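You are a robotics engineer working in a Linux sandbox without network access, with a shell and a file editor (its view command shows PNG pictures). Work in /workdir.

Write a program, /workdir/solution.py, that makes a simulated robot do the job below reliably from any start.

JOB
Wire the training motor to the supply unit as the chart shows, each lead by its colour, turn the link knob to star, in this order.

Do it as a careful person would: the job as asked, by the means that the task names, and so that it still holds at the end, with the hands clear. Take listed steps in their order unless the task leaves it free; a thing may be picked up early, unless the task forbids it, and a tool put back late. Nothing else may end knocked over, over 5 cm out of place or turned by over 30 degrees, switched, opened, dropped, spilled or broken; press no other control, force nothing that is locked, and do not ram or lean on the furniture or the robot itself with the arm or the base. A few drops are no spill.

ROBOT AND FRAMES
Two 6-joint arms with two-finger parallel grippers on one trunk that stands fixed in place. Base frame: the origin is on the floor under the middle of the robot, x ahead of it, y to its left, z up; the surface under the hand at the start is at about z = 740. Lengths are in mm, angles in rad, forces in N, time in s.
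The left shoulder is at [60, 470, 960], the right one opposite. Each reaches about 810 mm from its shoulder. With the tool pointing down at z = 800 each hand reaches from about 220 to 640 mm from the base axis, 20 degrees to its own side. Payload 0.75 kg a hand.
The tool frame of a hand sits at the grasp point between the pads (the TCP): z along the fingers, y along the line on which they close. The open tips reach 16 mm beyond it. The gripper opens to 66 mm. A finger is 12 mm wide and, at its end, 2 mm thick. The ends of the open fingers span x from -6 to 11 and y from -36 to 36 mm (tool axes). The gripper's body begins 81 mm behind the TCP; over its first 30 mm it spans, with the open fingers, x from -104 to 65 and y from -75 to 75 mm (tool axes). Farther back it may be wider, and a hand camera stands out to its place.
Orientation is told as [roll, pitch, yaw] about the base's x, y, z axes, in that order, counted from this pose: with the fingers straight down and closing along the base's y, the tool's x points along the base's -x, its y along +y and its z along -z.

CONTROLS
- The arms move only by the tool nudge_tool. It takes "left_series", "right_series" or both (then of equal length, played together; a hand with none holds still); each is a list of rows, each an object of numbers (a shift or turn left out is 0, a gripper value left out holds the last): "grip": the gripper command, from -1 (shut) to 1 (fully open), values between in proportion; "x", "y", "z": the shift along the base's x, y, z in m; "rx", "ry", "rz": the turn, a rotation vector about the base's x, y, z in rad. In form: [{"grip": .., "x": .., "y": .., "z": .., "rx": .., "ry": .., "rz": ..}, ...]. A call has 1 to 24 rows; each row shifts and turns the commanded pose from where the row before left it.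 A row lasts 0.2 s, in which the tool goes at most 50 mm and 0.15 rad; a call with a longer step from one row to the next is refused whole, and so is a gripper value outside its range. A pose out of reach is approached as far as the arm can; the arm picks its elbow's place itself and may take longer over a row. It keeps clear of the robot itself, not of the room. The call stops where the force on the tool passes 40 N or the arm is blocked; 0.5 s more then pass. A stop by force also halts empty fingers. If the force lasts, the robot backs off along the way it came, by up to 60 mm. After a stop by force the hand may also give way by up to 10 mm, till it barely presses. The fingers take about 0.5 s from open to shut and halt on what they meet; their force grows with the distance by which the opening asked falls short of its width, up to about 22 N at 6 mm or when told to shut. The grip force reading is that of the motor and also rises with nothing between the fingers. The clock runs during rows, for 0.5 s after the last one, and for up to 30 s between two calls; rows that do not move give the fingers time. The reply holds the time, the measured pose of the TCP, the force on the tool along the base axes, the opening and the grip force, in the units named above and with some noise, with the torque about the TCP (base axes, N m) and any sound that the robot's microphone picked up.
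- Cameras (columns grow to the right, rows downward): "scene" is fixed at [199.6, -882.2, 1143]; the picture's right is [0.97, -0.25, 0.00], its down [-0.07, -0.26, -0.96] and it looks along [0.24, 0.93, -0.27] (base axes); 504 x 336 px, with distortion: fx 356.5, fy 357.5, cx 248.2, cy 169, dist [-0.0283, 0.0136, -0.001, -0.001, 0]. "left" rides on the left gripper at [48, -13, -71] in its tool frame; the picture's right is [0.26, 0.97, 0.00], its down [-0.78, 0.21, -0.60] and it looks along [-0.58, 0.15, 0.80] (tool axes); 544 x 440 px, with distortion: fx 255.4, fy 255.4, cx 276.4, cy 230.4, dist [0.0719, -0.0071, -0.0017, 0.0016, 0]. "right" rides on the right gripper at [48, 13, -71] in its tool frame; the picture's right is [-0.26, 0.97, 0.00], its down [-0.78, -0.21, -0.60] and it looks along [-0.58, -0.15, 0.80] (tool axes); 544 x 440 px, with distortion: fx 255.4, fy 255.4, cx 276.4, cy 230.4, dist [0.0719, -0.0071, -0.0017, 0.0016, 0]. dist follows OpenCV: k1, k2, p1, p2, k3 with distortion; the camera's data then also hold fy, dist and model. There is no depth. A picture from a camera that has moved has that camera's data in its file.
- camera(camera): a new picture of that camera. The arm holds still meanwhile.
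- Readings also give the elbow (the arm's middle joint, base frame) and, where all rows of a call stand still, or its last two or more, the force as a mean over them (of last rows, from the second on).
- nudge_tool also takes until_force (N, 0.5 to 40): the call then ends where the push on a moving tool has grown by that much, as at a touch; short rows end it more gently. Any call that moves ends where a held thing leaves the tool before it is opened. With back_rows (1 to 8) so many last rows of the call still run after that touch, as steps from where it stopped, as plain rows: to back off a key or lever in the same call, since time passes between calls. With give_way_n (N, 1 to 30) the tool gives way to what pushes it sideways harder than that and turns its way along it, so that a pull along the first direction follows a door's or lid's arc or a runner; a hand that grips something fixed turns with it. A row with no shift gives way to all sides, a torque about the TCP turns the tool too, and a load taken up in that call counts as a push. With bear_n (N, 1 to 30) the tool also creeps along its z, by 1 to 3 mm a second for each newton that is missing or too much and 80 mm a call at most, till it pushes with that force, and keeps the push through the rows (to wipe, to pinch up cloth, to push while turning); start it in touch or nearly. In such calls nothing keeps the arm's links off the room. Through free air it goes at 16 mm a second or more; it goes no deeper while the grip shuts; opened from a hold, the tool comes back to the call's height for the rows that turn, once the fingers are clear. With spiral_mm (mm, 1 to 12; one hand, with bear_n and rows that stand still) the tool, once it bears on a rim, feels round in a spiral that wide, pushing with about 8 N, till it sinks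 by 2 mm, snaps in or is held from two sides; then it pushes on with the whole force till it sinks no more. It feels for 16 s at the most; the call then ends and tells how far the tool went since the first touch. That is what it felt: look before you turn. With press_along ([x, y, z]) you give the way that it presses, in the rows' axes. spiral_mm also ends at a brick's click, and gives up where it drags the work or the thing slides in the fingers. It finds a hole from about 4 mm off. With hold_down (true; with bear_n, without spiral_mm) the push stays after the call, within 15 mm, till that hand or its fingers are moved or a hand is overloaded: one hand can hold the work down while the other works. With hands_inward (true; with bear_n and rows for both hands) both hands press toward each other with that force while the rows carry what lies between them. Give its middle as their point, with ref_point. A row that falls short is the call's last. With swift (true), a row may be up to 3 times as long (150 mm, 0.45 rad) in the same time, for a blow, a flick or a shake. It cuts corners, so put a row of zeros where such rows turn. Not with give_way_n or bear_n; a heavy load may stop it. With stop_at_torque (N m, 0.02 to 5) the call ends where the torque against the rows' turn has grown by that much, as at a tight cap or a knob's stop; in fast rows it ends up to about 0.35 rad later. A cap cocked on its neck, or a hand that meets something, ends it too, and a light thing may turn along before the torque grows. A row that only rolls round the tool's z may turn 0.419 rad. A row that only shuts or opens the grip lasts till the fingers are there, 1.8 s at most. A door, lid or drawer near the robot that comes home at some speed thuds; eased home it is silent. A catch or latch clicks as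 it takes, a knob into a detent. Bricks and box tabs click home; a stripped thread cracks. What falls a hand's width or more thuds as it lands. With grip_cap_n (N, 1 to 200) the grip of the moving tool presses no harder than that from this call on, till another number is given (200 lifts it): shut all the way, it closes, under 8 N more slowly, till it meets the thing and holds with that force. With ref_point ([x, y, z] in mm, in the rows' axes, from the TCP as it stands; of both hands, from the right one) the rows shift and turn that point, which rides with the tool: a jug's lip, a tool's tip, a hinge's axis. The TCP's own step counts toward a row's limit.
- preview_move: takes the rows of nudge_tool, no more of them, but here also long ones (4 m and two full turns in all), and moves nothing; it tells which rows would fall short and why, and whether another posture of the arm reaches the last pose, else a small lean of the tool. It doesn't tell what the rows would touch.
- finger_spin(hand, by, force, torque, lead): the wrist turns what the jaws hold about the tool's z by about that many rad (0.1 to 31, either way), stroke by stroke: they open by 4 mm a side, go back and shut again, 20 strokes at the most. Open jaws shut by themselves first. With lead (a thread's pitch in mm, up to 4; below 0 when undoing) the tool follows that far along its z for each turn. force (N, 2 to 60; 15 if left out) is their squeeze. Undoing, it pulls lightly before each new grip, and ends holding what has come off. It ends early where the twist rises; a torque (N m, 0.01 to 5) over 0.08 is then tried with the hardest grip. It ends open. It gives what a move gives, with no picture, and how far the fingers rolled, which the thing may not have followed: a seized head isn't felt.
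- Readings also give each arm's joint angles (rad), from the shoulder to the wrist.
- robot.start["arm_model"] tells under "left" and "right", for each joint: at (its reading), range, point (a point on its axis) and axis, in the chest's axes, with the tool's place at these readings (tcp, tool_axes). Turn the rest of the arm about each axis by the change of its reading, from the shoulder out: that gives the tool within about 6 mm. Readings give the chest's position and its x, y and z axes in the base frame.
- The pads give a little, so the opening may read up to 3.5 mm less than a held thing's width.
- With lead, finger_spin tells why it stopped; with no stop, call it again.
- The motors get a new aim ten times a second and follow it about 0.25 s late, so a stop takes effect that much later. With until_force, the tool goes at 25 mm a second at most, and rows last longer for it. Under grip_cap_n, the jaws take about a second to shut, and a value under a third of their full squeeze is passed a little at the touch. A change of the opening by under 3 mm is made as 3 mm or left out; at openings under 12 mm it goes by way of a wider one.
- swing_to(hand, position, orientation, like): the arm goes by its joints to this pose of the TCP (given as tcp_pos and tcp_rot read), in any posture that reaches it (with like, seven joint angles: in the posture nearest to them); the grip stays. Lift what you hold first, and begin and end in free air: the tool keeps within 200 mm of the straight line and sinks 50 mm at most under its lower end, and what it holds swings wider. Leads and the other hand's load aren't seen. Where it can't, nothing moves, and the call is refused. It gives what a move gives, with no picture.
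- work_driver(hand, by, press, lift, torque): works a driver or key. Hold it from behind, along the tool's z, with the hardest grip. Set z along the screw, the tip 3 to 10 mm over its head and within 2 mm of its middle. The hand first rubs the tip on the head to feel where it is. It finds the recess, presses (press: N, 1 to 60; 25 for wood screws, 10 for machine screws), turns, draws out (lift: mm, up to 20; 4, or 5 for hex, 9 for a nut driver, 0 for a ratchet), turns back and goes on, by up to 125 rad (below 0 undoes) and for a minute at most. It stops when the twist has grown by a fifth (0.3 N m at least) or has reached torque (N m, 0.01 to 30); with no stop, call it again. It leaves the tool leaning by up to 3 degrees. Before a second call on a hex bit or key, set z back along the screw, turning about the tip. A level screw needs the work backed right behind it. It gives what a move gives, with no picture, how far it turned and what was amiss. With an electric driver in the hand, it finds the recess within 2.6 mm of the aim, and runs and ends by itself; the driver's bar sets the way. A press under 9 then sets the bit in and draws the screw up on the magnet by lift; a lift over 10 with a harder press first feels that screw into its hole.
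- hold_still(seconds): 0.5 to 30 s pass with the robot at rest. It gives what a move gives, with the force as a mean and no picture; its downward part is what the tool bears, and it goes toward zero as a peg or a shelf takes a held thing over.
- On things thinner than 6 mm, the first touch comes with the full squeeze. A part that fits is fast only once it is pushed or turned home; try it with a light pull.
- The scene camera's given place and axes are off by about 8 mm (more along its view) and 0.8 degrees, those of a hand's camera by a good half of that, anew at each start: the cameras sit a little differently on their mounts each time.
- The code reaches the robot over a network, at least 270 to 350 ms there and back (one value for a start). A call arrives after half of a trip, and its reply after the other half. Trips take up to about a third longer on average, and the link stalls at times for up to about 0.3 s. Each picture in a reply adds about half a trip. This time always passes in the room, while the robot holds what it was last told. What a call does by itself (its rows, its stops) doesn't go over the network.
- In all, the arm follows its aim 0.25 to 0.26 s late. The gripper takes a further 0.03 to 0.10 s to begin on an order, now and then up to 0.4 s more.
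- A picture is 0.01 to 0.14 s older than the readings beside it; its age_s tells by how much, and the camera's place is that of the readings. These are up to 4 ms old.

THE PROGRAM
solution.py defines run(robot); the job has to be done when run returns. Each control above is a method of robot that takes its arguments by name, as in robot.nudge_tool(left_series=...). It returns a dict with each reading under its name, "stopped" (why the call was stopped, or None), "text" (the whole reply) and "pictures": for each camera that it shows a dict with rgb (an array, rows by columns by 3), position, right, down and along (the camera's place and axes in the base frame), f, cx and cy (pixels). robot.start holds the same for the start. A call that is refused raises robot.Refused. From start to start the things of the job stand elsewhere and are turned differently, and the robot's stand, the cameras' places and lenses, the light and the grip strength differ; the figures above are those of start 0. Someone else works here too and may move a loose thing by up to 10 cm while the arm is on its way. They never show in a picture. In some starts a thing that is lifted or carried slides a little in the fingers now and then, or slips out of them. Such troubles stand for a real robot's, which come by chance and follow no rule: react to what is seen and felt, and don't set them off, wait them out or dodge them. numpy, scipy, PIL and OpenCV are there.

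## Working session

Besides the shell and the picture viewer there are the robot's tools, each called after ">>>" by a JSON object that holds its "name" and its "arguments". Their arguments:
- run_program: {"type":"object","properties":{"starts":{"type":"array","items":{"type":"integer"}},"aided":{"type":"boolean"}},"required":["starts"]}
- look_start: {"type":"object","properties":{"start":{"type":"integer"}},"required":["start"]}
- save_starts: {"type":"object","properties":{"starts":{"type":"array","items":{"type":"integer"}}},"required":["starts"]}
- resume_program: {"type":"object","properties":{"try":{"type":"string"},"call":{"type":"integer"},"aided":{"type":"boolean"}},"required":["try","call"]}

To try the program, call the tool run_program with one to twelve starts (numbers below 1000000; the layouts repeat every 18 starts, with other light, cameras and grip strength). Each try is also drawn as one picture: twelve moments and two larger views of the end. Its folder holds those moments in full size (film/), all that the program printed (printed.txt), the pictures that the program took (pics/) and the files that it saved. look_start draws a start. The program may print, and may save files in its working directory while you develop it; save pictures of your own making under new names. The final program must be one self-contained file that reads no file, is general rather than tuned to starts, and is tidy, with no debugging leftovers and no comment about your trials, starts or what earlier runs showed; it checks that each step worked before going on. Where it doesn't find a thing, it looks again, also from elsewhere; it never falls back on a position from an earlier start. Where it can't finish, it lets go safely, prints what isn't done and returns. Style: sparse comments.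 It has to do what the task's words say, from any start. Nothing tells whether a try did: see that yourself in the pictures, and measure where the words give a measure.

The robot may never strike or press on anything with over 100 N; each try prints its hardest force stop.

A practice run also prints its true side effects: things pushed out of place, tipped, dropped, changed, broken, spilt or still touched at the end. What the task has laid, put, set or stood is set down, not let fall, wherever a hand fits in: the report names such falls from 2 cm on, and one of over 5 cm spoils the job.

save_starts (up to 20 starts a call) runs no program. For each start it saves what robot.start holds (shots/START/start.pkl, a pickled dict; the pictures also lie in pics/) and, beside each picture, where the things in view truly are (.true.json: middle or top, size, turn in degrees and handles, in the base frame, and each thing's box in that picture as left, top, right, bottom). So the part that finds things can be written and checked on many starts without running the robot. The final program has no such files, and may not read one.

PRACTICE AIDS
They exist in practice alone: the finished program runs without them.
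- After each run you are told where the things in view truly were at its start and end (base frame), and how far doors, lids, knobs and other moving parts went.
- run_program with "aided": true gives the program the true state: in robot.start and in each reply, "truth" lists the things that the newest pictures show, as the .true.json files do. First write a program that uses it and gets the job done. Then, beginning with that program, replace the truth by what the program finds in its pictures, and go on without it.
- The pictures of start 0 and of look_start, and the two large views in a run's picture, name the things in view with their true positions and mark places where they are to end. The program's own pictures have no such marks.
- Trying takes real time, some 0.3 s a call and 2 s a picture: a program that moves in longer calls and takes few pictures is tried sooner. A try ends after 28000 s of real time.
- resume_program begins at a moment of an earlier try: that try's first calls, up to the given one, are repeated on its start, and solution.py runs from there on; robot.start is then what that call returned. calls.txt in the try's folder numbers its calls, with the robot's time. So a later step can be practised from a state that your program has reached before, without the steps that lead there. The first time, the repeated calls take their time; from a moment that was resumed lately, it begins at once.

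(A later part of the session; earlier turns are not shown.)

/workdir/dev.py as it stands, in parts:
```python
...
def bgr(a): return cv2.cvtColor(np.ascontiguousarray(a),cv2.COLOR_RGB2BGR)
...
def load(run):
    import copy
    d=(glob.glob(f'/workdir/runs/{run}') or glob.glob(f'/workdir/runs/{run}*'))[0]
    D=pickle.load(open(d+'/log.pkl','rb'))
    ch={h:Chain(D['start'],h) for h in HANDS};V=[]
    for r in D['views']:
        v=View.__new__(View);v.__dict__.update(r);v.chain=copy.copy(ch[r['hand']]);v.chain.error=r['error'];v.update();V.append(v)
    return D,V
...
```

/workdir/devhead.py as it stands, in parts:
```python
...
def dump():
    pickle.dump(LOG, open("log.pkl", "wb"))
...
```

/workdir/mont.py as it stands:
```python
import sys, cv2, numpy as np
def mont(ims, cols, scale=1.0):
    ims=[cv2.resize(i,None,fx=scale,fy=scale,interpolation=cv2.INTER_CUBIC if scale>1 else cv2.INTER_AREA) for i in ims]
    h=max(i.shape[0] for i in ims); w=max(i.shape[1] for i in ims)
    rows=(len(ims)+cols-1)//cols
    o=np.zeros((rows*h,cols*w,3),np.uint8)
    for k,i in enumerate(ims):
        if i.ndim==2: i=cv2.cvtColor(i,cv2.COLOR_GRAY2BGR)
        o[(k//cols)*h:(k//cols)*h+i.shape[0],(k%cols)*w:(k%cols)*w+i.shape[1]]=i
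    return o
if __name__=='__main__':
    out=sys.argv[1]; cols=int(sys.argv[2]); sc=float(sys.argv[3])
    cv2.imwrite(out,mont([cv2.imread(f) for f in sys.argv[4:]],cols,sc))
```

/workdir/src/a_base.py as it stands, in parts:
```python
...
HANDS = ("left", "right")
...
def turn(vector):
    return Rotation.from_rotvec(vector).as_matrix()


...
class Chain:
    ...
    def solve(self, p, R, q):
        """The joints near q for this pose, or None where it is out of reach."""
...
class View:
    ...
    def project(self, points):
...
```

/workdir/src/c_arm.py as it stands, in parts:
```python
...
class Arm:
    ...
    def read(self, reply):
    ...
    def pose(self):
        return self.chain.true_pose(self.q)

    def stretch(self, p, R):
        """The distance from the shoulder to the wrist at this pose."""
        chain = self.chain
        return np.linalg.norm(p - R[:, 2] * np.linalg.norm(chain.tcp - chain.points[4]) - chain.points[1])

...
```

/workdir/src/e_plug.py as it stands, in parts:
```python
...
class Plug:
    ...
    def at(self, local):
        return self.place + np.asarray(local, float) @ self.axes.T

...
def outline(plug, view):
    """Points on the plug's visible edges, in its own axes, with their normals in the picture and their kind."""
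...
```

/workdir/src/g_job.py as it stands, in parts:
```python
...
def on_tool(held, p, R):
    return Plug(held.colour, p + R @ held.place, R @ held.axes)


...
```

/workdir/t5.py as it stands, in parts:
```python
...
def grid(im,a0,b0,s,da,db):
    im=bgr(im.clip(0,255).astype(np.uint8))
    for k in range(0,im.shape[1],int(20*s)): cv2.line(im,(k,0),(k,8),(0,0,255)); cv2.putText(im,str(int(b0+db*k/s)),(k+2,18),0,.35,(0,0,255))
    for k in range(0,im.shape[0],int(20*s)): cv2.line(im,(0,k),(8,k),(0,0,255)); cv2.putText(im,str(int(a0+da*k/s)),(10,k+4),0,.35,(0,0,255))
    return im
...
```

View /workdir/v/a.png

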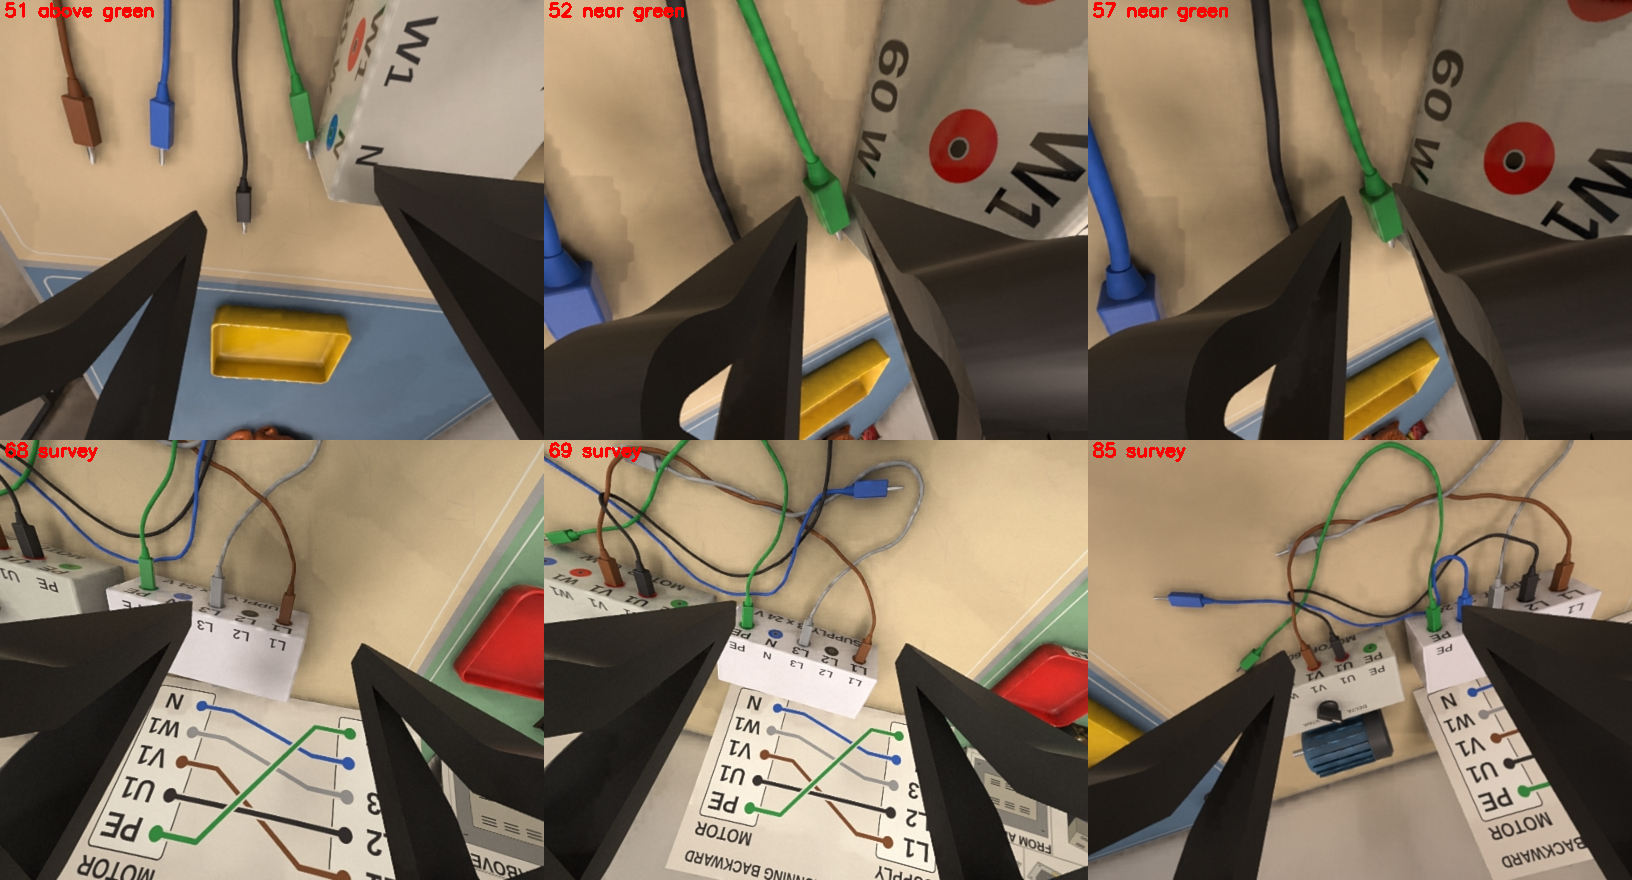

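```bash
cd /workdir && sed -n '/^\[33[0-9]\]/,$p' runs/021_start16/log.txt | grep -v survey | cut -c1-190 | head -120
```

```text
[330]   in -1.5 [0.32 1.21 0.88] T[ 457 -199  788] t90
[331]   push 5 0 0 [0. 0.] [ 4.53 -0.21  0.25] [-9.9 -4.3 -0.7]  T[ 460 -200  788] t90
[332]   push 9 0 0 [0. 0.] [ 6.32 -0.38  0.49] [-14.   -4.8  -0.6]  T[ 461 -200  788] t90
[333]   push 12 0 0 [ 0.37 -0.58] [10.5  -0.63  0.98] [-14.1  -3.3  -4.4]  T[ 466 -200  788] t89
[334]   push 15 -0.7 0 [ 1.08 -2.12] [12.04 -0.41  1.02] [-18.2  -5.7   0.7]  T[ 467 -200  788] t90
[335]   push 18 -0.7 0 [ 0.84 -2.99] [12.99 -0.34  1.  ] [-21.1  -3.    0.6]  T[ 468 -200  788] t90
[336]   push 21 -0.7 0 [ 0.53 -3.36] [17.12 -0.44  0.99] [-24.7  -3.8   0.7] snap T[ 472 -200  788] t90
[339] SEATED motor blue T[ 472 -200  788] t90
[339] TASK grey motor right 15.0 [ 285.96 -290.46  747.64]
[342] view 67 above grey
[342] TROUBLE the grey plug is not where it was
[363] loose grey[ 277 -248]1.64
[363] TASK grey motor right 15.0 [ 277.73 -248.82  746.59]
[366] view 78 above grey
[366] grasp 0.38 (array([-4. ,  0. , -2.8]), array([15.,  0.]), 26)
[369] view 79 near grey
[369] near [ 277.05 -250.07  745.49] 4.89 [ 1.24 -0.21] 0.91 0.9 T[ 275 -255  746] e[ 3.9 -2.9 -0.3]
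[372]   down [ 0.82 -0.32  0.37] [-3.  -5.3  3.8]
[373] shut 12.0 [-1.78 -0.   14.59] 15.28 T[ 275 -255  747] e[ 3.9 -2.9 -1.3]
[376] view 80 held grey
[376] hold 12.0 0.94 [ 1.7  -0.43  2.71] 1.77 T[ 435 -156  787] e[ 7.4 -4.7  0.9]
[376] ring [ 0.    0.05 -0.06] roll -0.0 445.45
[377]   in 12 [-0.2   0.25 -0.77] T[ 445 -158  794] t87
[378]   in 6 [ 0.02  0.08 -0.41] T[ 450 -159  791] t87
[379]   in 2 [ 0.79  0.35 -0.52] T[ 454 -159  789] t87
[380]   in -1.5 [0.37 0.79 0.38] T[ 456 -159  788] t87
[381]   push 5 0 0 [0. 0.] [ 2.4   0.64 -0.61] [-3.6  3.5  3.6]  T[ 457 -159  788] t87
[382]   push 9 0 0 [0. 0.] [ 2.74  0.21 -0.39] [-12.   -3.1   1.5]  T[ 457 -160  788] t87
[383]   push 12 0 0 [0. 0.] [ 3.14  0.07 -0.31] [-12.2  -0.6   4. ]  T[ 457 -160  788] t87
[384] MISSED
[385] view 81 missed grey
[388] view 82 held grey
[388] hold 12.0 1.0 [-0.31  0.26 -0.32] 0.3 T[ 436 -153  787] e[ 7.4 -4.7  1. ]
[388] ring [-0.   -0.05  0.03] roll -0.0 451.56
[389]   in 12 [-0.48  0.61  0.23] T[ 444 -158  796] t87
[390]   in 6 [ 0.19 -0.71  0.97] T[ 450 -160  793] t86
[391]   in 2 [1.95 0.83 0.21] T[ 455 -159  790] t87
[392]   in -1.5 [-1.97 -0.93 -1.43] T[ 454 -161  787] t86
[393]   push 5 0 0 [0. 0.] [ 1.51 -2.57 -1.77] [-4.4  0.4  2.4]  T[ 456 -162  787] t86
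[394]   push 9 0 0 [0. 0.] [ 1.51 -2.58 -1.91] [-16.6  -6.3  -0.3]  T[ 456 -162  787] t86
[395]   push 12 0 0 [0. 0.] [ 1.62 -2.63 -1.82] [-19.9  -6.1   1. ]  T[ 456 -162  787] t86
[396] MISSED
[397] view 83 missed grey
[400] view 84 held grey
[400] hold 11.8 1.0 [-0.13  0.33 -0.03] 0.03 T[ 436 -154  788] e[ 7.  -4.1  0.8]
[400] ring [ 0.    0.07 -0.03] roll -0.0 450.18
[401]   in 12 [ 0.19 -0.31 -2.41] T[ 445 -159  796] t86
[402]   in 6 [0.75 1.35 1.32] T[ 451 -158  796] t87
[403]   in 2 [ 0.21 -0.93 -0.58] T[ 453 -160  792] t86
[404]   in -1.5 [ 0.99 -0.7   0.48] T[ 457 -160  791] t87
[405]   push 5 0 0 [0. 0.] [ 2.62 -0.76  1.74] [-9.8 -3.7 -0.1]  T[ 457 -160  790] t86
[406]   push 9 0 0 [0. 0.] [ 2.72 -0.65  1.32] [-14.8  -5.1  -2.2]  T[ 457 -160  790] t86
[407]   push 12 0 0 [0. 0.] [ 2.86 -0.66  1.38] [-17.9  -5.9  -0.9]  T[ 457 -160  790] t86
[408] MISSED
[409] view 85 missed grey
[412] view 86 held grey
[412] hold 11.8 1.0 [-0.08  0.2   0.18] 0.12 T[ 435 -153  788] e[ 7.4 -4.2  1.1]
[412] ring [-0.   -0.14 -0.02] roll -0.0 452.28
[413]   in 12 [0.73 2.04 0.96] T[ 446 -157  794] t86
[414]   in 6 [1.26 0.66 2.02] T[ 451 -159  791] t87
[415]   in 2 [-2.48 -2.26 -2.18] T[ 451 -162  785] t86
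[416]   in -1.5 [ 0.16  0.06 -0.65] T[ 456 -160  784] t86
[417]   push 5 0 0 [0. 0.] [ 1.46  0.58 -4.1 ] [-11.2  -3.4   2.1]  T[ 456 -159  784] t86
[418]   push 9 0 0 [0. 0.] [ 1.58  0.69 -4.21] [-16.2  -5.9   1.4]  T[ 456 -159  784] t86
[419]   push 12 0 0 [0. 0.] [ 1.62  0.71 -4.25] [-20.8  -6.6   1.1]  T[ 456 -159  784] t86
[420] MISSED
[421] view 87 missed grey
[424] view 88 held grey
[424] hold 11.8 0.97 [ 0.15 -0.03  0.15] 0.42 T[ 438 -152  791] e[ 7.3 -4.6  0.5]
[424] ring [ 0.    0.03 -0.17] roll -0.0 451.67
[425]   in 12 [-2.29 -1.72 -2.27] T[ 443 -158  793] t86
[426]   in 6 [ 0.17  0.87 -0.2 ] T[ 450 -156  791] t86
[427]   in 2 [2.31 0.57 2.03] T[ 455 -157  791] t86
[428]   in -1.5 [-2.66 -1.18 -1.87] T[ 453 -159  786] t86
[429]   push 5 0 0 [0. 0.] [ 1.58 -1.04 -2.58] [-10.7  -4.1   2. ]  T[ 456 -161  786] t86
[430]   push 9 0 0 [0. 0.] [ 1.77 -1.   -2.62] [-16.2  -4.6   2.6]  T[ 456 -161  786] t86
[431]   push 12 0 0 [0. 0.] [ 1.73 -0.89 -2.57] [-22.4  -8.1   1.1]  T[ 456 -161  786] t86
[432] MISSED
[433] view 89 missed grey
[436] view 90 held grey
[436] hold 11.8 0.97 [-0.09  0.08 -0.05] 0.05 T[ 435 -155  788] e[ 7.2 -3.9  0.9]
[436] ring [-0.   -0.32 -0.31] roll -0.0 451.9
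[437]   in 12 [-3.2  -1.31 -0.97] T[ 442 -162  794] t86
[438]   in 6 [-0.46 -0.14 -0.16] T[ 449 -162  792] t86
[439]   in 2 [ 1.57 -0.03 -0.26] T[ 454 -162  789] t86
[440]   in -1.5 [-0.09 -0.05  0.62] T[ 456 -162  788] t86
[441]   push 5 0 0 [0. 0.] [ 1.57 -2.08 -0.91] [-13.   -5.7   2.4]  T[ 456 -162  788] t86
[442]   push 9 0 0 [0. 0.] [ 1.65 -1.67 -1.11] [-20.9  -8.7   4.7]  T[ 456 -162  788] t85
[443]   push 12 0 0 [0. 0.] [ 1.65 -1.36 -1.22] [-23.4  -8.9   1.4]  T[ 456 -161  788] t85
[446] NOSNAP motor grey 
[449] view 91 seat grey
[449] inspect motor grey 0 0.02 [ 0.74 -0.16  0.03] T[ 451 -190  747] t81
[451] view 92 seat grey
[451] inspect motor grey -0.5 0.06 [-4.56 -0.17  0.03] T[ 451 -190  747] t81
[453] view 93 seat grey
[453] inspect motor grey 0.5 0.03 [-4.49 -0.1   0.03] T[ 451 -190  747] t81
[474] loose grey[ 450 -190]1.60
[474] TASK grey motor right 15.0 [ 450.14 -190.76  746.44]
[477] view 104 above grey
[477] grasp 2.5 (array([-8. ,  0. , -1.2]), array([15.,  8.]), 26)
[480] view 105 near grey
[480] near [ 449.88 -190.7   747.33] 5.95 [0.07 0.75] 0.98 0.96 T[ 451 -191  746] e[ 5.5 -4.1  1.3]
[484]   down [-0.68  0.42  0.16] [-0.3  4.5  6. ]
[485] shut 12.0 [-7.03  0.   16.53] 15.0 T[ 451 -192  747] e[ 4.6 -4.6  0.1]
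[488] view 106 held grey
[488] hold 12.0 0.36 [0.1  0.15 3.79] 2.78 T[ 435 -151  779] e[ 8.3 -5.  12.7]
[488] TROUBLE the grey plug sits badly in the fingers
[490] put down [ 362.38 -144.52  752.24] 11.8
[492] TASK grey motor right 15.0 [ 362.38 -144.52  752.24]
[495] view 107 above grey
[495] grasp 0.38 (array([-4. ,  0. , -2.8]), array([15.,  0.]), 26)
[498] view 108 near grey
[498] near [ 361.3  -148.56  746.02] 5.07 [1.16 0.2 ] 0.97 1.0 T[ 363 -146  747] e[ 6.2 -3.5 -0.8]
[501]   down [ 0.88  0.28 -0.25] [-4.7 -5.4  1.6]
[502] shut 11.8 [-1.19 -0.   13.78] 14.81 T[ 363 -145  747] e[ 6.3 -3.7 -0.8]
[505] view 109 held grey
[505] hold 11.8 0.97 [0.72 0.37 1.78] 0.76 T[ 437 -158  786] e[ 6.8 -3.9  1.7]
[505] ring [-0.   -0.04 -0.48] roll -0.0 447.31
[506]   in 12 [-2.12  3.78  0.44] T[ 443 -155  796] t87
[507]   in 6 [1.73 0.1  0.58] T[ 452 -159  792] t88
```

```bash
cd /workdir && cat > t40.py <<'E'
exec(open('dev.py').read())
D,V=load(sys.argv[1]); ims=[]
for i in map(int,sys.argv[2:]):
    v=V[i]; col=v.tag.split()[1]; held=Plug(col,*v.held); p=on_tool(held,v.tcp,v.tool)
    c=v.project(p.at([10,0,0])); im=cv2.getRectSubPix(bgr(v.rgb),(130,130),tuple(map(float,np.round(c)+.5))); im=cv2.resize(im,None,fx=4,fy=4,interpolation=cv2.INTER_CUBIC)
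    o=np.round(c)+.5-64.5
    for q in v.project(p.at(outline(p,v)[0])):
        cv2.circle(im,tuple(np.round((q-o+.5)*4-.5).astype(int)),1,(0,0,255),-1)
    cv2.putText(im,f'{i} {v.tag}',(4,16),0,.6,(0,0,255),2); ims.append(im)
cv2.imwrite('v/a.png',mont(ims,3,1))
E
python t40.py 021_start16 80 81 82 87 106 109
```

```text
(no output)
```

View /workdir/v/a.png

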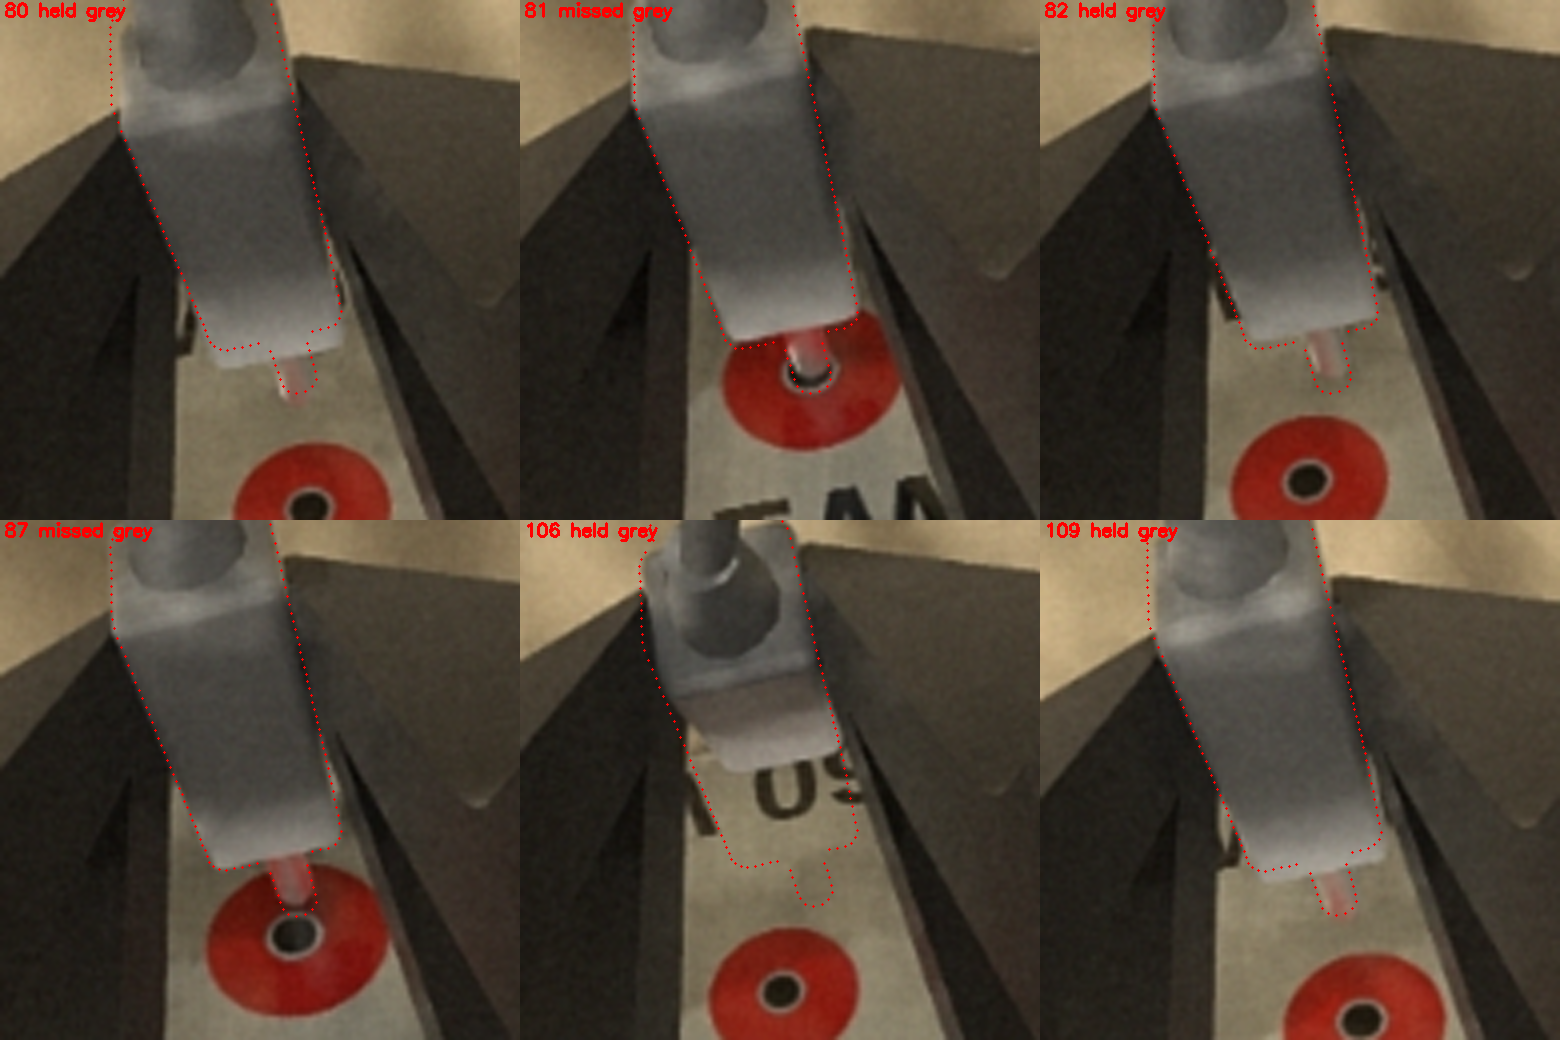

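```bash
cd /workdir && cat > t41.py <<'E'
exec(open('dev.py').read())
out=[]
for d in sorted(glob.glob('runs/021_start*')):
    D=pickle.load(open(d+'/log.pkl','rb')); s=int(d.split('start')[1])
    class R: start=D['start']
    for h in HANDS:
        a=Arm(R,h); ch=a.chain; p,Rr=ch.pose(a.q); qc=a.q.copy(); epoch=0
        for i,(n,k,o) in enumerate(D['calls']):
            if n!='nudge_tool' or h+'_series' not in k: continue
            rows=k[h+'_series']; q0=a.q.copy(); qc0=qc.copy(); qs=[qc.copy()]
            for r in rows:
                p=p+1000*np.array([r.get(x,0) for x in 'xyz']); Rr=turn([r.get(x,0) for x in('rx','ry','rz')])@Rr
                q=ch.solve(p,Rr,qc)
                if q is not None: qc=q
                qs.append(qc.copy())
            a.read(o)
            if o['stopped']: p,Rr=ch.pose(a.q); qc=a.q.copy(); epoch+=1; continue
            out.append(dict(s=s,h=h,i=i+1,epoch=epoch,q0=q0,q=a.q.copy(),qc=qc.copy(),qs=np.array(qs),f=a.force.copy(),grip='grip' in rows[0],op=a.opening,pos=ch.pose(a.q)[0],st=a.stretch(*ch.pose(a.q))))
pickle.dump(out,open('fr.pkl','wb')); print(len(out))
E
python t41.py; cat > t42.py <<'E'
import pickle,numpy as np,matplotlib; matplotlib.use('Agg'); import matplotlib.pyplot as plt
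O=pickle.load(open('fr.pkl','rb'))
fig,ax=plt.subplots(4,6,figsize=(18,11))
for r,(s,h) in enumerate([(16,'right'),(16,'left'),(0,'right'),(13,'left')]):
    X=[o for o in O if o['s']==s and o['h']==h and not o['grip'] and o['epoch']==0]
    for j in range(6):
        mv=np.array([np.degrees(o['q'][j]-o['q0'][j]) for o in X]); d=np.array([np.degrees(o['qc'][j]-o['q'][j]) for o in X]); st=np.array([o['st'] for o in X])
        last=np.array([np.degrees(o['qs'][-1][j]-o['qs'][max(0,len(o['qs'])-4)][j]) for o in X])
        ok=(abs(mv)>.15)&(np.sign(mv)==np.sign(last))
        ax[r,j].scatter(st[ok],d[ok],c=np.where(mv[ok]>0,'r','b'),s=np.where(abs(mv[ok])>3,14,3)); m=np.median(d); ax[r,j].set_ylim(m-1.6,m+1.6); ax[r,j].set_title(f'{s} {h} j{j}'); ax[r,j].grid()
plt.tight_layout(); plt.savefig('v/a.png',dpi=90)
E
python t42.py
```

```text
4136Traceback (most recent call last):
  File "/workdir/t42.py", line 1, in <module>
    import pickle,numpy as np,matplotlib; matplotlib.use('Agg'); import matplotlib.pyplot as plt
    ^^^^^^^^^^^^^^^^^^^^^^^^^^^^^^^^^^^^
ModuleNotFoundError: No module named 'matplotlib'
```

View /workdir/v/a.png

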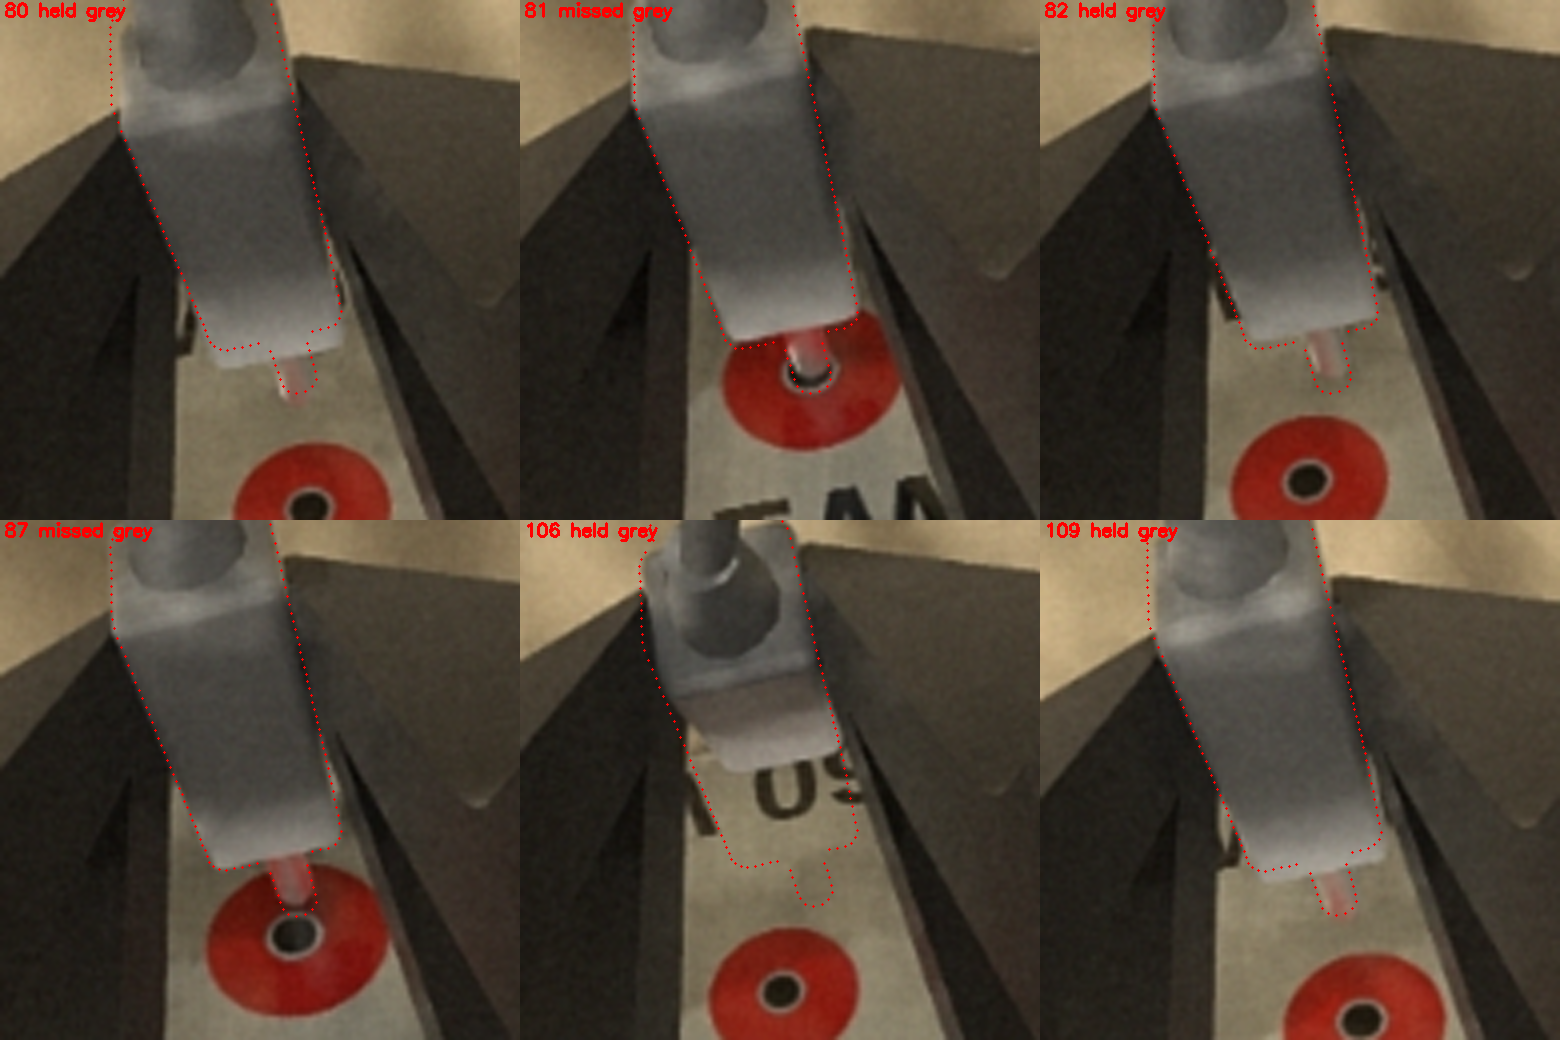

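```bash
cd /workdir && cat > t42.py <<'E'
import pickle,numpy as np
from scipy.optimize import least_squares
np.set_printoptions(precision=2,suppress=True,linewidth=220)
O=pickle.load(open('fr.pkl','rb'))
for s in (0,1,2,4,6,7,8,10,11,13,14,16):
  for h in ('left','right'):
    X=[o for o in O if o['s']==s and o['h']==h and not o['grip'] and o['epoch']==0 and np.linalg.norm(o['qc']-o['q'])<.06]
    line=f'{s:2} {h[0]} '
    for j in range(6):
        mv=np.array([np.degrees(o['q'][j]-o['q0'][j]) for o in X]); d=np.array([np.degrees(o['qc'][j]-o['q'][j]) for o in X]); st=(np.array([o['st'] for o in X])-520)/100
        last=np.array([np.degrees(o['qs'][-1][j]-o['qs'][max(0,len(o['qs'])-4)][j]) for o in X])
        ok=(abs(mv)>.15)&(np.sign(mv)==np.sign(last)); g=np.sign(mv)
        A=np.c_[np.ones(len(g)),st,g,g*st][ok]; r=least_squares(lambda x:A@x-d[ok],np.zeros(4),loss='cauchy',f_scale=.08)
        line+=f'| {r.x[2]:.2f}{r.x[3]:+.2f} ({np.median(abs(r.fun)):.2f}) '
    print(line)
E
python t42.py
```

```text
 0 l | 0.18+0.35 (0.12) | 0.81+0.05 (0.09) | 0.35-0.03 (0.17) | -0.70+0.35 (0.31) | 0.43+0.29 (0.34) | -0.43+0.76 (0.15) 
 0 r | 0.31+0.03 (0.10) | 0.84+0.11 (0.13) | 0.79+0.27 (0.20) | 0.05+0.32 (0.42) | -0.17-0.20 (0.34) | 0.13+0.37 (0.22) 
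 1 l | 0.16-0.18 (0.17) | 0.72-0.06 (0.24) | 0.22+0.05 (0.57) | -0.68+0.17 (0.25) | 0.47+0.51 (0.78) | -0.43+0.47 (0.18) 
 1 r | 0.11+0.17 (0.09) | 0.74+0.09 (0.16) | 0.59-0.13 (0.31) | -0.26+0.73 (0.42) | 0.18-0.42 (0.36) | -0.06+0.76 (0.24) 
 2 l | -0.02+0.08 (0.17) | 0.81+0.14 (0.11) | 0.46+0.01 (0.19) | 0.04+0.10 (0.44) | 0.20+0.09 (0.31) | -0.40+0.51 (0.17) 
 2 r | 0.27+0.06 (0.22) | 0.72+0.10 (0.18) | 1.20+0.15 (0.45) | -0.01+0.63 (0.38) | 0.18-0.66 (0.30) | -0.04+0.75 (0.22) 
 4 l | 0.45-0.17 (0.05) | 1.27-2.79 (0.23) | 0.05-0.54 (0.26) | -0.56-0.82 (0.10) | -0.17+0.92 (0.10) | -0.03+0.16 (0.21) 
 4 r | 0.26+0.05 (0.21) | 0.74+0.08 (0.12) | 1.18+0.38 (0.22) | 0.18+0.37 (0.32) | 0.37+0.09 (0.56) | 0.41+0.59 (0.25) 
 6 l | 0.22+0.19 (0.15) | 0.86+0.33 (0.18) | 0.66-0.27 (0.18) | 0.32+1.35 (0.34) | -0.06+0.01 (0.28) | -0.47+0.68 (0.11) 
 6 r | 0.24-0.28 (0.13) | 0.87+0.20 (0.16) | 0.14-0.09 (0.36) | 0.33+1.45 (0.27) | 0.24+0.02 (0.42) | 0.14+0.33 (0.16) 
 7 l | 0.22+0.27 (0.11) | 0.85+0.09 (0.11) | 0.56+0.12 (0.21) | -0.57+0.49 (0.35) | -0.11-0.35 (0.31) | -0.23+0.49 (0.26) 
 7 r | 0.18+0.12 (0.15) | 0.87+0.16 (0.13) | 0.74+0.29 (0.18) | 0.01+0.37 (0.40) | 0.57+0.14 (0.32) | -0.20+0.26 (0.13) 
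 8 l | 0.06+0.26 (0.11) | 0.88+0.35 (0.14) | 0.56+0.15 (0.70) | -0.46-1.11 (0.24) | 0.08-0.22 (0.85) | -0.43+0.70 (0.16) 
 8 r | 0.28+0.02 (0.15) | 0.92+0.19 (0.15) | 0.91+0.28 (0.29) | 0.06-0.04 (0.21) | 0.13-0.27 (0.32) | 0.14+0.45 (0.23) 
10 l | 0.17+0.12 (0.10) | 0.73-0.15 (0.11) | 0.47-0.20 (0.27) | 0.36+0.39 (0.42) | 0.72+0.08 (0.73) | 0.01+0.42 (0.23) 
10 r | 0.08-0.10 (0.06) | 0.78+0.08 (0.09) | 0.47+0.10 (0.23) | -0.50-0.31 (0.29) | 0.56+0.39 (0.67) | 0.04-0.93 (0.13) 
11 l | 0.27+0.01 (0.15) | 0.77+0.06 (0.08) | 0.52+0.04 (0.23) | -0.03-0.02 (0.41) | 0.40-0.24 (0.28) | -0.13+0.71 (0.18) 
11 r | 0.11-0.22 (0.10) | 0.70-0.02 (0.16) | 0.36-0.13 (0.35) | -0.60-0.79 (0.14) | 0.58+0.57 (0.39) | -0.12-0.09 (0.10) 
13 l | 0.25-0.17 (0.14) | 0.91-0.02 (0.10) | 0.45+0.60 (0.25) | -0.56-0.98 (0.30) | -0.09+0.24 (0.24) | -0.34+0.56 (0.24) 
13 r | 0.20+0.02 (0.21) | 0.79+0.09 (0.09) | 0.86+0.38 (0.16) | -0.31+0.34 (0.21) | 0.02-0.11 (0.27) | -0.20+0.27 (0.24) 
14 l | -0.11+0.43 (0.09) | 0.64+0.28 (0.11) | 0.45-0.15 (0.63) | -0.83+0.28 (0.25) | 0.10+0.33 (0.96) | -0.49+0.89 (0.19) 
14 r | 0.33+0.05 (0.13) | 0.88+0.16 (0.14) | 1.10+0.38 (0.27) | -0.02-0.05 (0.24) | 0.77+0.02 (0.33) | 0.05-0.01 (0.22) 
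16 l | 0.30+0.37 (0.10) | 0.85+0.04 (0.18) | 0.49-0.28 (0.29) | 0.16+0.16 (0.35) | 0.12-0.20 (0.49) | 0.14+0.83 (0.19) 
16 r | 0.25-0.02 (0.11) | 0.77-0.02 (0.15) | 0.54-0.02 (0.20) | 0.28+0.36 (0.24) | 0.12-0.01 (0.28) | 0.23+0.25 (0.25) 
```

```bash
cd /workdir && cat > t43.py <<'E'
import pickle,numpy as np,sys
np.set_printoptions(precision=2,suppress=True,linewidth=220,floatmode='fixed',sign=' ')
O=pickle.load(open('fr.pkl','rb')); s,a,b=map(int,sys.argv[1:4])
for o in O:
    if o['s']==s and a<=o['i']<=b: print(o['i'],o['h'][0],len(o['qs'])-1,'cmd',np.degrees(o['qc']-o['qs'][0]),'got',np.degrees(o['q']-o['q0']),'lead',np.degrees(o['qc']-o['q']))
E
python t43.py 16 374 441
```

```text
374 r 4 cmd [ 2.94 -3.81 -3.14  2.65  5.66 -0.18] got [ 2.69 -2.33 -3.46  2.38  5.42 -0.52] lead [-0.40 -0.95 -0.10  1.25 -1.51 -0.90]
375 r 17 cmd [-12.15  10.38 -22.01  -2.38  -6.60 -86.77] got [-12.10   8.70 -21.36  -1.42  -8.29 -87.49] lead [-0.44  0.74 -0.75  0.28  0.18 -0.19]
377 r 3 cmd [-1.72 -1.05 -3.15  3.52  2.47 -5.56] got [-1.62  0.00 -2.15  3.03  1.91 -4.53] lead [-0.54 -0.32 -1.75  0.77  0.74 -1.22]
378 r 3 cmd [-0.59  1.84 -0.96  0.30  0.19 -1.28] got [-0.70  0.84 -1.00  0.69  0.18 -1.66] lead [-0.43  0.68 -1.71  0.38  0.75 -0.84]
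379 r 3 cmd [-0.22  0.52 -0.49 -0.60 -0.34  0.07] got [-0.30  0.70 -0.72 -0.18 -0.02 -0.52] lead [-0.35  0.51 -1.48 -0.04  0.44 -0.25]
380 r 3 cmd [-0.20  0.33 -0.26 -0.06 -0.14  0.21] got [-0.06  0.45 -0.53 -0.39  0.12  0.29] lead [-0.49  0.39 -1.21  0.29  0.17 -0.33]
381 r 3 cmd [-1.15 -0.18 -0.53 -0.03 -0.08 -0.47] got [-0.18  0.02 -0.02  0.37 -0.20 -0.40] lead [-1.46  0.20 -1.72 -0.12  0.30 -0.40]
382 r 3 cmd [-0.86 -0.07 -0.50 -0.54 -0.17 -0.09] got [-0.04 -0.01 -0.03 -0.10  0.09 -0.17] lead [-2.28  0.14 -2.19 -0.56  0.03 -0.32]
383 r 3 cmd [-0.66 -0.16 -0.24 -0.40 -0.16 -0.09] got [-0.04  0.01 -0.03 -0.01 -0.02 -0.00] lead [-2.90 -0.03 -2.40 -0.95 -0.10 -0.41]
384 r 3 cmd [ 2.66 -0.30  1.64  1.39  0.40 -0.07] got [ 0.01 -0.13  0.23 -0.11 -0.28  0.06] lead [-0.25 -0.20 -0.99  0.54  0.58 -0.54]
386 r 4 cmd [ 1.40 -2.16  3.15 -0.43 -0.91  2.10] got [ 1.23 -1.67  2.93 -0.51 -0.78  2.01] lead [-0.08 -0.68 -0.77  0.62  0.45 -0.44]
387 r 3 cmd [ 1.22  1.66 -1.14 -0.06  0.50  1.43] got [ 1.10  0.38 -0.40  0.12  0.56  1.03] lead [ 0.04  0.60 -1.51  0.44  0.39 -0.04]
389 r 3 cmd [-1.75 -2.04 -0.87  1.02  1.12 -1.79] got [-1.12 -0.67 -0.71  0.62  0.80 -0.74] lead [-0.59 -0.77 -1.66  0.84  0.70 -1.09]
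390 r 3 cmd [-0.60  2.42 -1.03  0.17  0.20 -1.25] got [-0.77  0.83 -1.08  0.59  0.43 -1.49] lead [-0.42  0.81 -1.62  0.42  0.47 -0.86]
391 r 3 cmd [-0.15  0.69 -0.47 -0.63 -0.57 -0.13] got [-0.19  0.75 -0.45 -0.68 -0.88 -0.29] lead [-0.38  0.75 -1.64  0.47  0.78 -0.70]
392 r 3 cmd [-0.24  0.45 -0.50  0.70  0.71 -0.15] got [-0.20  0.40 -0.17  0.51  0.46 -0.11] lead [-0.43  0.80 -1.97  0.65  1.03 -0.74]
393 r 3 cmd [-1.01 -0.26 -0.25 -0.90 -0.67  0.10] got [-0.34  0.02 -0.14  0.15 -0.02 -0.46] lead [-1.09  0.52 -2.07 -0.40  0.38 -0.18]
394 r 3 cmd [-1.09 -0.12 -0.56 -0.46 -0.12 -0.40] got [-0.00  0.07 -0.13 -0.00  0.23 -0.40] lead [-2.18  0.34 -2.50 -0.86  0.03 -0.18]
395 r 3 cmd [-0.59 -0.12 -0.24 -0.43 -0.19  0.00] got [ 0.04  0.03 -0.06 -0.16  0.10  0.06] lead [-2.80  0.19 -2.68 -1.13 -0.27 -0.23]
396 r 3 cmd [ 2.63 -0.11  1.17  1.62  1.17 -0.34] got [ 0.05  0.05 -0.07  0.06  0.41  0.11] lead [-0.22  0.02 -1.44  0.43  0.49 -0.69]
398 r 4 cmd [ 1.42 -2.64  4.23 -0.90 -2.54  2.45] got [ 1.33 -2.04  3.54 -1.08 -2.31  2.52] lead [-0.13 -0.58 -0.76  0.61  0.26 -0.76]
399 r 3 cmd [ 1.22  1.90 -1.80  0.50  1.16  1.10] got [ 0.96  0.20 -0.33  0.68  0.36  0.46] lead [ 0.13  1.11 -2.22  0.43  1.06 -0.12]
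401 r 3 cmd [-1.54 -1.98 -1.32  0.21  1.79 -1.19] got [-1.08 -0.12 -1.60  0.23  1.97 -1.09] lead [-0.33 -0.74 -1.95  0.41  0.89 -0.22]
402 r 3 cmd [-0.45  1.91 -0.58  0.10 -0.53 -0.36] got [-0.36  0.43 -0.72  0.01 -0.38 -0.00] lead [-0.42  0.74 -1.80  0.50  0.74 -0.57]
403 r 3 cmd [-0.40  0.61 -0.39  0.13 -0.01 -0.69] got [-0.56  0.65 -0.37  0.37 -0.02 -0.69] lead [-0.27  0.71 -1.82  0.25  0.75 -0.58]
404 r 3 cmd [-0.12  0.47 -0.50 -0.49 -0.06 -0.31] got [-0.26  0.44 -0.55 -0.21 -0.04 -0.52] lead [-0.13  0.73 -1.78 -0.03  0.72 -0.37]
405 r 3 cmd [-1.06 -0.13 -0.59 -0.31  0.06 -0.08] got [-0.00  0.21 -0.37  0.00  0.41 -0.06] lead [-1.20  0.39 -2.00 -0.34  0.37 -0.39]
406 r 3 cmd [-0.82 -0.09 -0.41 -0.57 -0.24 -0.03] got [-0.03  0.06 -0.02 -0.01  0.01 -0.63] lead [-1.99  0.25 -2.39 -0.90  0.12  0.21]
407 r 3 cmd [-0.59 -0.06 -0.27 -0.44 -0.21  0.02] got [ 0.10  0.05 -0.07 -0.29  0.07  0.63] lead [-2.67  0.13 -2.58 -1.05 -0.16 -0.40]
408 r 3 cmd [ 2.79 -0.12  1.26  1.18  1.00  0.19] got [ 0.09  0.01  0.01 -0.01  0.12  0.40] lead [ 0.03  0.00 -1.33  0.13  0.72 -0.62]
410 r 4 cmd [ 1.31 -2.48  3.82 -0.34 -1.95  1.65] got [ 1.25 -1.83  3.38 -0.79 -1.80  1.26] lead [ 0.08 -0.65 -0.89  0.58  0.57 -0.23]
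411 r 3 cmd [ 1.02  1.78 -1.15  0.65  0.39  1.62] got [ 1.01  0.36 -0.29  0.70  0.50  1.72] lead [ 0.09  0.77 -1.75  0.53  0.47 -0.32]
413 r 3 cmd [-1.81 -1.68 -0.60  0.29  0.26 -1.97] got [-1.26 -0.06 -1.19  0.61  0.62 -1.78] lead [-0.46 -0.85 -1.16  0.21  0.10 -0.52]
414 r 3 cmd [-0.53  2.17 -0.28 -0.54 -0.72 -0.42] got [-0.49  0.46 -0.07 -0.64 -0.94 -0.11] lead [-0.50  0.86 -1.37  0.31  0.32 -0.82]
415 r 3 cmd [-0.36  0.83 -0.73  0.77  0.61 -0.66] got [-0.42  0.70 -0.09  0.62  0.20 -0.80] lead [-0.45  0.99 -2.01  0.46  0.73 -0.68]
416 r 3 cmd [-0.21  0.62 -1.12 -0.39  0.10 -0.16] got [-0.17  0.83 -1.39 -0.21  0.41 -0.11] lead [-0.49  0.78 -1.74  0.27  0.42 -0.72]
417 r 3 cmd [-1.10 -0.26 -0.31 -0.27 -0.61 -0.13] got [ 0.02  0.04 -0.06  0.12 -0.09 -0.17] lead [-1.61  0.48 -2.00 -0.11 -0.10 -0.68]
418 r 3 cmd [-0.72 -0.07 -0.51 -0.56 -0.14  0.06] got [ 0.00  0.03 -0.04 -0.00 -0.00  0.00] lead [-2.33  0.37 -2.47 -0.67 -0.24 -0.63]
419 r 3 cmd [-0.59 -0.10 -0.29 -0.42 -0.17  0.00] got [-0.04 -0.00 -0.01  0.10 -0.00 -0.23] lead [-2.88  0.28 -2.75 -1.20 -0.41 -0.40]
420 r 3 cmd [ 2.64 -0.22  1.47  1.63  0.70 -0.18] got [-0.00  0.02 -0.06  0.11  0.11 -0.11] lead [-0.24  0.04 -1.22  0.31  0.18 -0.46]
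422 r 4 cmd [ 1.48 -2.36  3.65 -0.93 -1.64  2.47] got [ 1.17 -1.61  3.02 -0.81 -1.65  2.12] lead [ 0.07 -0.71 -0.60  0.19  0.19 -0.12]
423 r 3 cmd [ 1.13 -0.45 -0.97 -0.04  1.21  1.19] got [ 1.09 -0.72  0.06 -0.31  0.59  1.32] lead [ 0.11 -0.44 -1.63  0.46  0.81 -0.24]
425 r 3 cmd [-1.58  1.67 -1.75  1.47  2.15 -2.38] got [-1.03  0.24 -1.36  1.31  2.17 -1.55] lead [-0.44  0.99 -2.01  0.63  0.79 -1.08]
426 r 3 cmd [-0.52  0.82 -1.16  0.01 -0.40 -1.10] got [-0.56  0.99 -1.50  0.40  0.10 -1.38] lead [-0.40  0.82 -1.67  0.24  0.29 -0.80]
427 r 3 cmd [-0.28  0.41 -0.19 -0.63 -0.37 -0.07] got [-0.40  0.21 -0.10 -0.52 -0.90 -0.29] lead [-0.27  1.01 -1.75  0.12  0.82 -0.58]
428 r 3 cmd [-0.15  0.71 -0.58  0.54  0.71 -0.09] got [-0.07  0.65 -0.14  0.32  0.48 -0.00] lead [-0.36  1.08 -2.19  0.34  1.05 -0.67]
429 r 3 cmd [-1.02 -0.31 -0.13 -0.92 -0.85  0.14] got [-0.38  0.12 -0.29  0.01  0.09 -0.23] lead [-0.99  0.64 -2.03 -0.59  0.12 -0.30]
430 r 3 cmd [-1.20 -0.06 -0.63 -0.45 -0.13 -0.52] got [-0.06 -0.01  0.02  0.02  0.01 -0.86] lead [-2.13  0.59 -2.68 -1.06 -0.02  0.04]
431 r 3 cmd [-0.60 -0.10 -0.29 -0.42 -0.16 -0.02] got [ 0.03  0.03 -0.07 -0.03  0.10  0.06] lead [-2.76  0.45 -2.89 -1.45 -0.28 -0.03]
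432 r 3 cmd [ 2.66 -0.10  1.16  1.62  1.21 -0.47] got [ 0.05  0.02 -0.12  0.19  0.27 -0.46] lead [-0.15  0.34 -1.61 -0.02  0.65 -0.04]
434 r 4 cmd [ 1.46 -2.56  4.08 -0.95 -2.26  3.12] got [ 1.02 -1.44  3.08 -0.96 -2.02  2.81] lead [ 0.29 -0.78 -0.61 -0.01  0.41  0.27]
435 r 3 cmd [ 1.36 -0.39 -0.26  0.13  0.85  1.32] got [ 1.41 -0.58  0.43 -0.33  0.65  1.66] lead [ 0.23 -0.60 -1.30  0.46  0.61 -0.07]
437 r 3 cmd [-2.06 -0.53 -0.92  0.88  0.70 -2.59] got [-1.42 -0.79 -0.05  0.90  0.54 -2.06] lead [-0.41 -0.34 -2.17  0.44  0.77 -0.60]
438 r 3 cmd [-0.61  2.60 -1.55  0.10  0.05 -0.76] got [-0.67  1.11 -1.45  0.38  0.03 -0.80] lead [-0.36  1.15 -2.27  0.16  0.80 -0.56]
439 r 3 cmd [-0.26  0.61 -0.60 -0.52 -0.31 -0.31] got [-0.34  0.69 -0.56 -0.50 -0.49 -0.40] lead [-0.27  1.08 -2.31  0.15  0.97 -0.47]
440 r 3 cmd [-0.20  0.44 -0.52  0.63  0.56 -0.20] got [-0.19  0.36 -0.55  0.41  0.43  0.00] lead [-0.28  1.15 -2.29  0.37  1.11 -0.67]
441 r 3 cmd [-1.03 -0.16 -0.51 -0.75 -0.27 -0.30] got [-0.03  0.25 -0.48  0.22  0.47 -0.52] lead [-1.28  0.73 -2.31 -0.61  0.37 -0.45]
```

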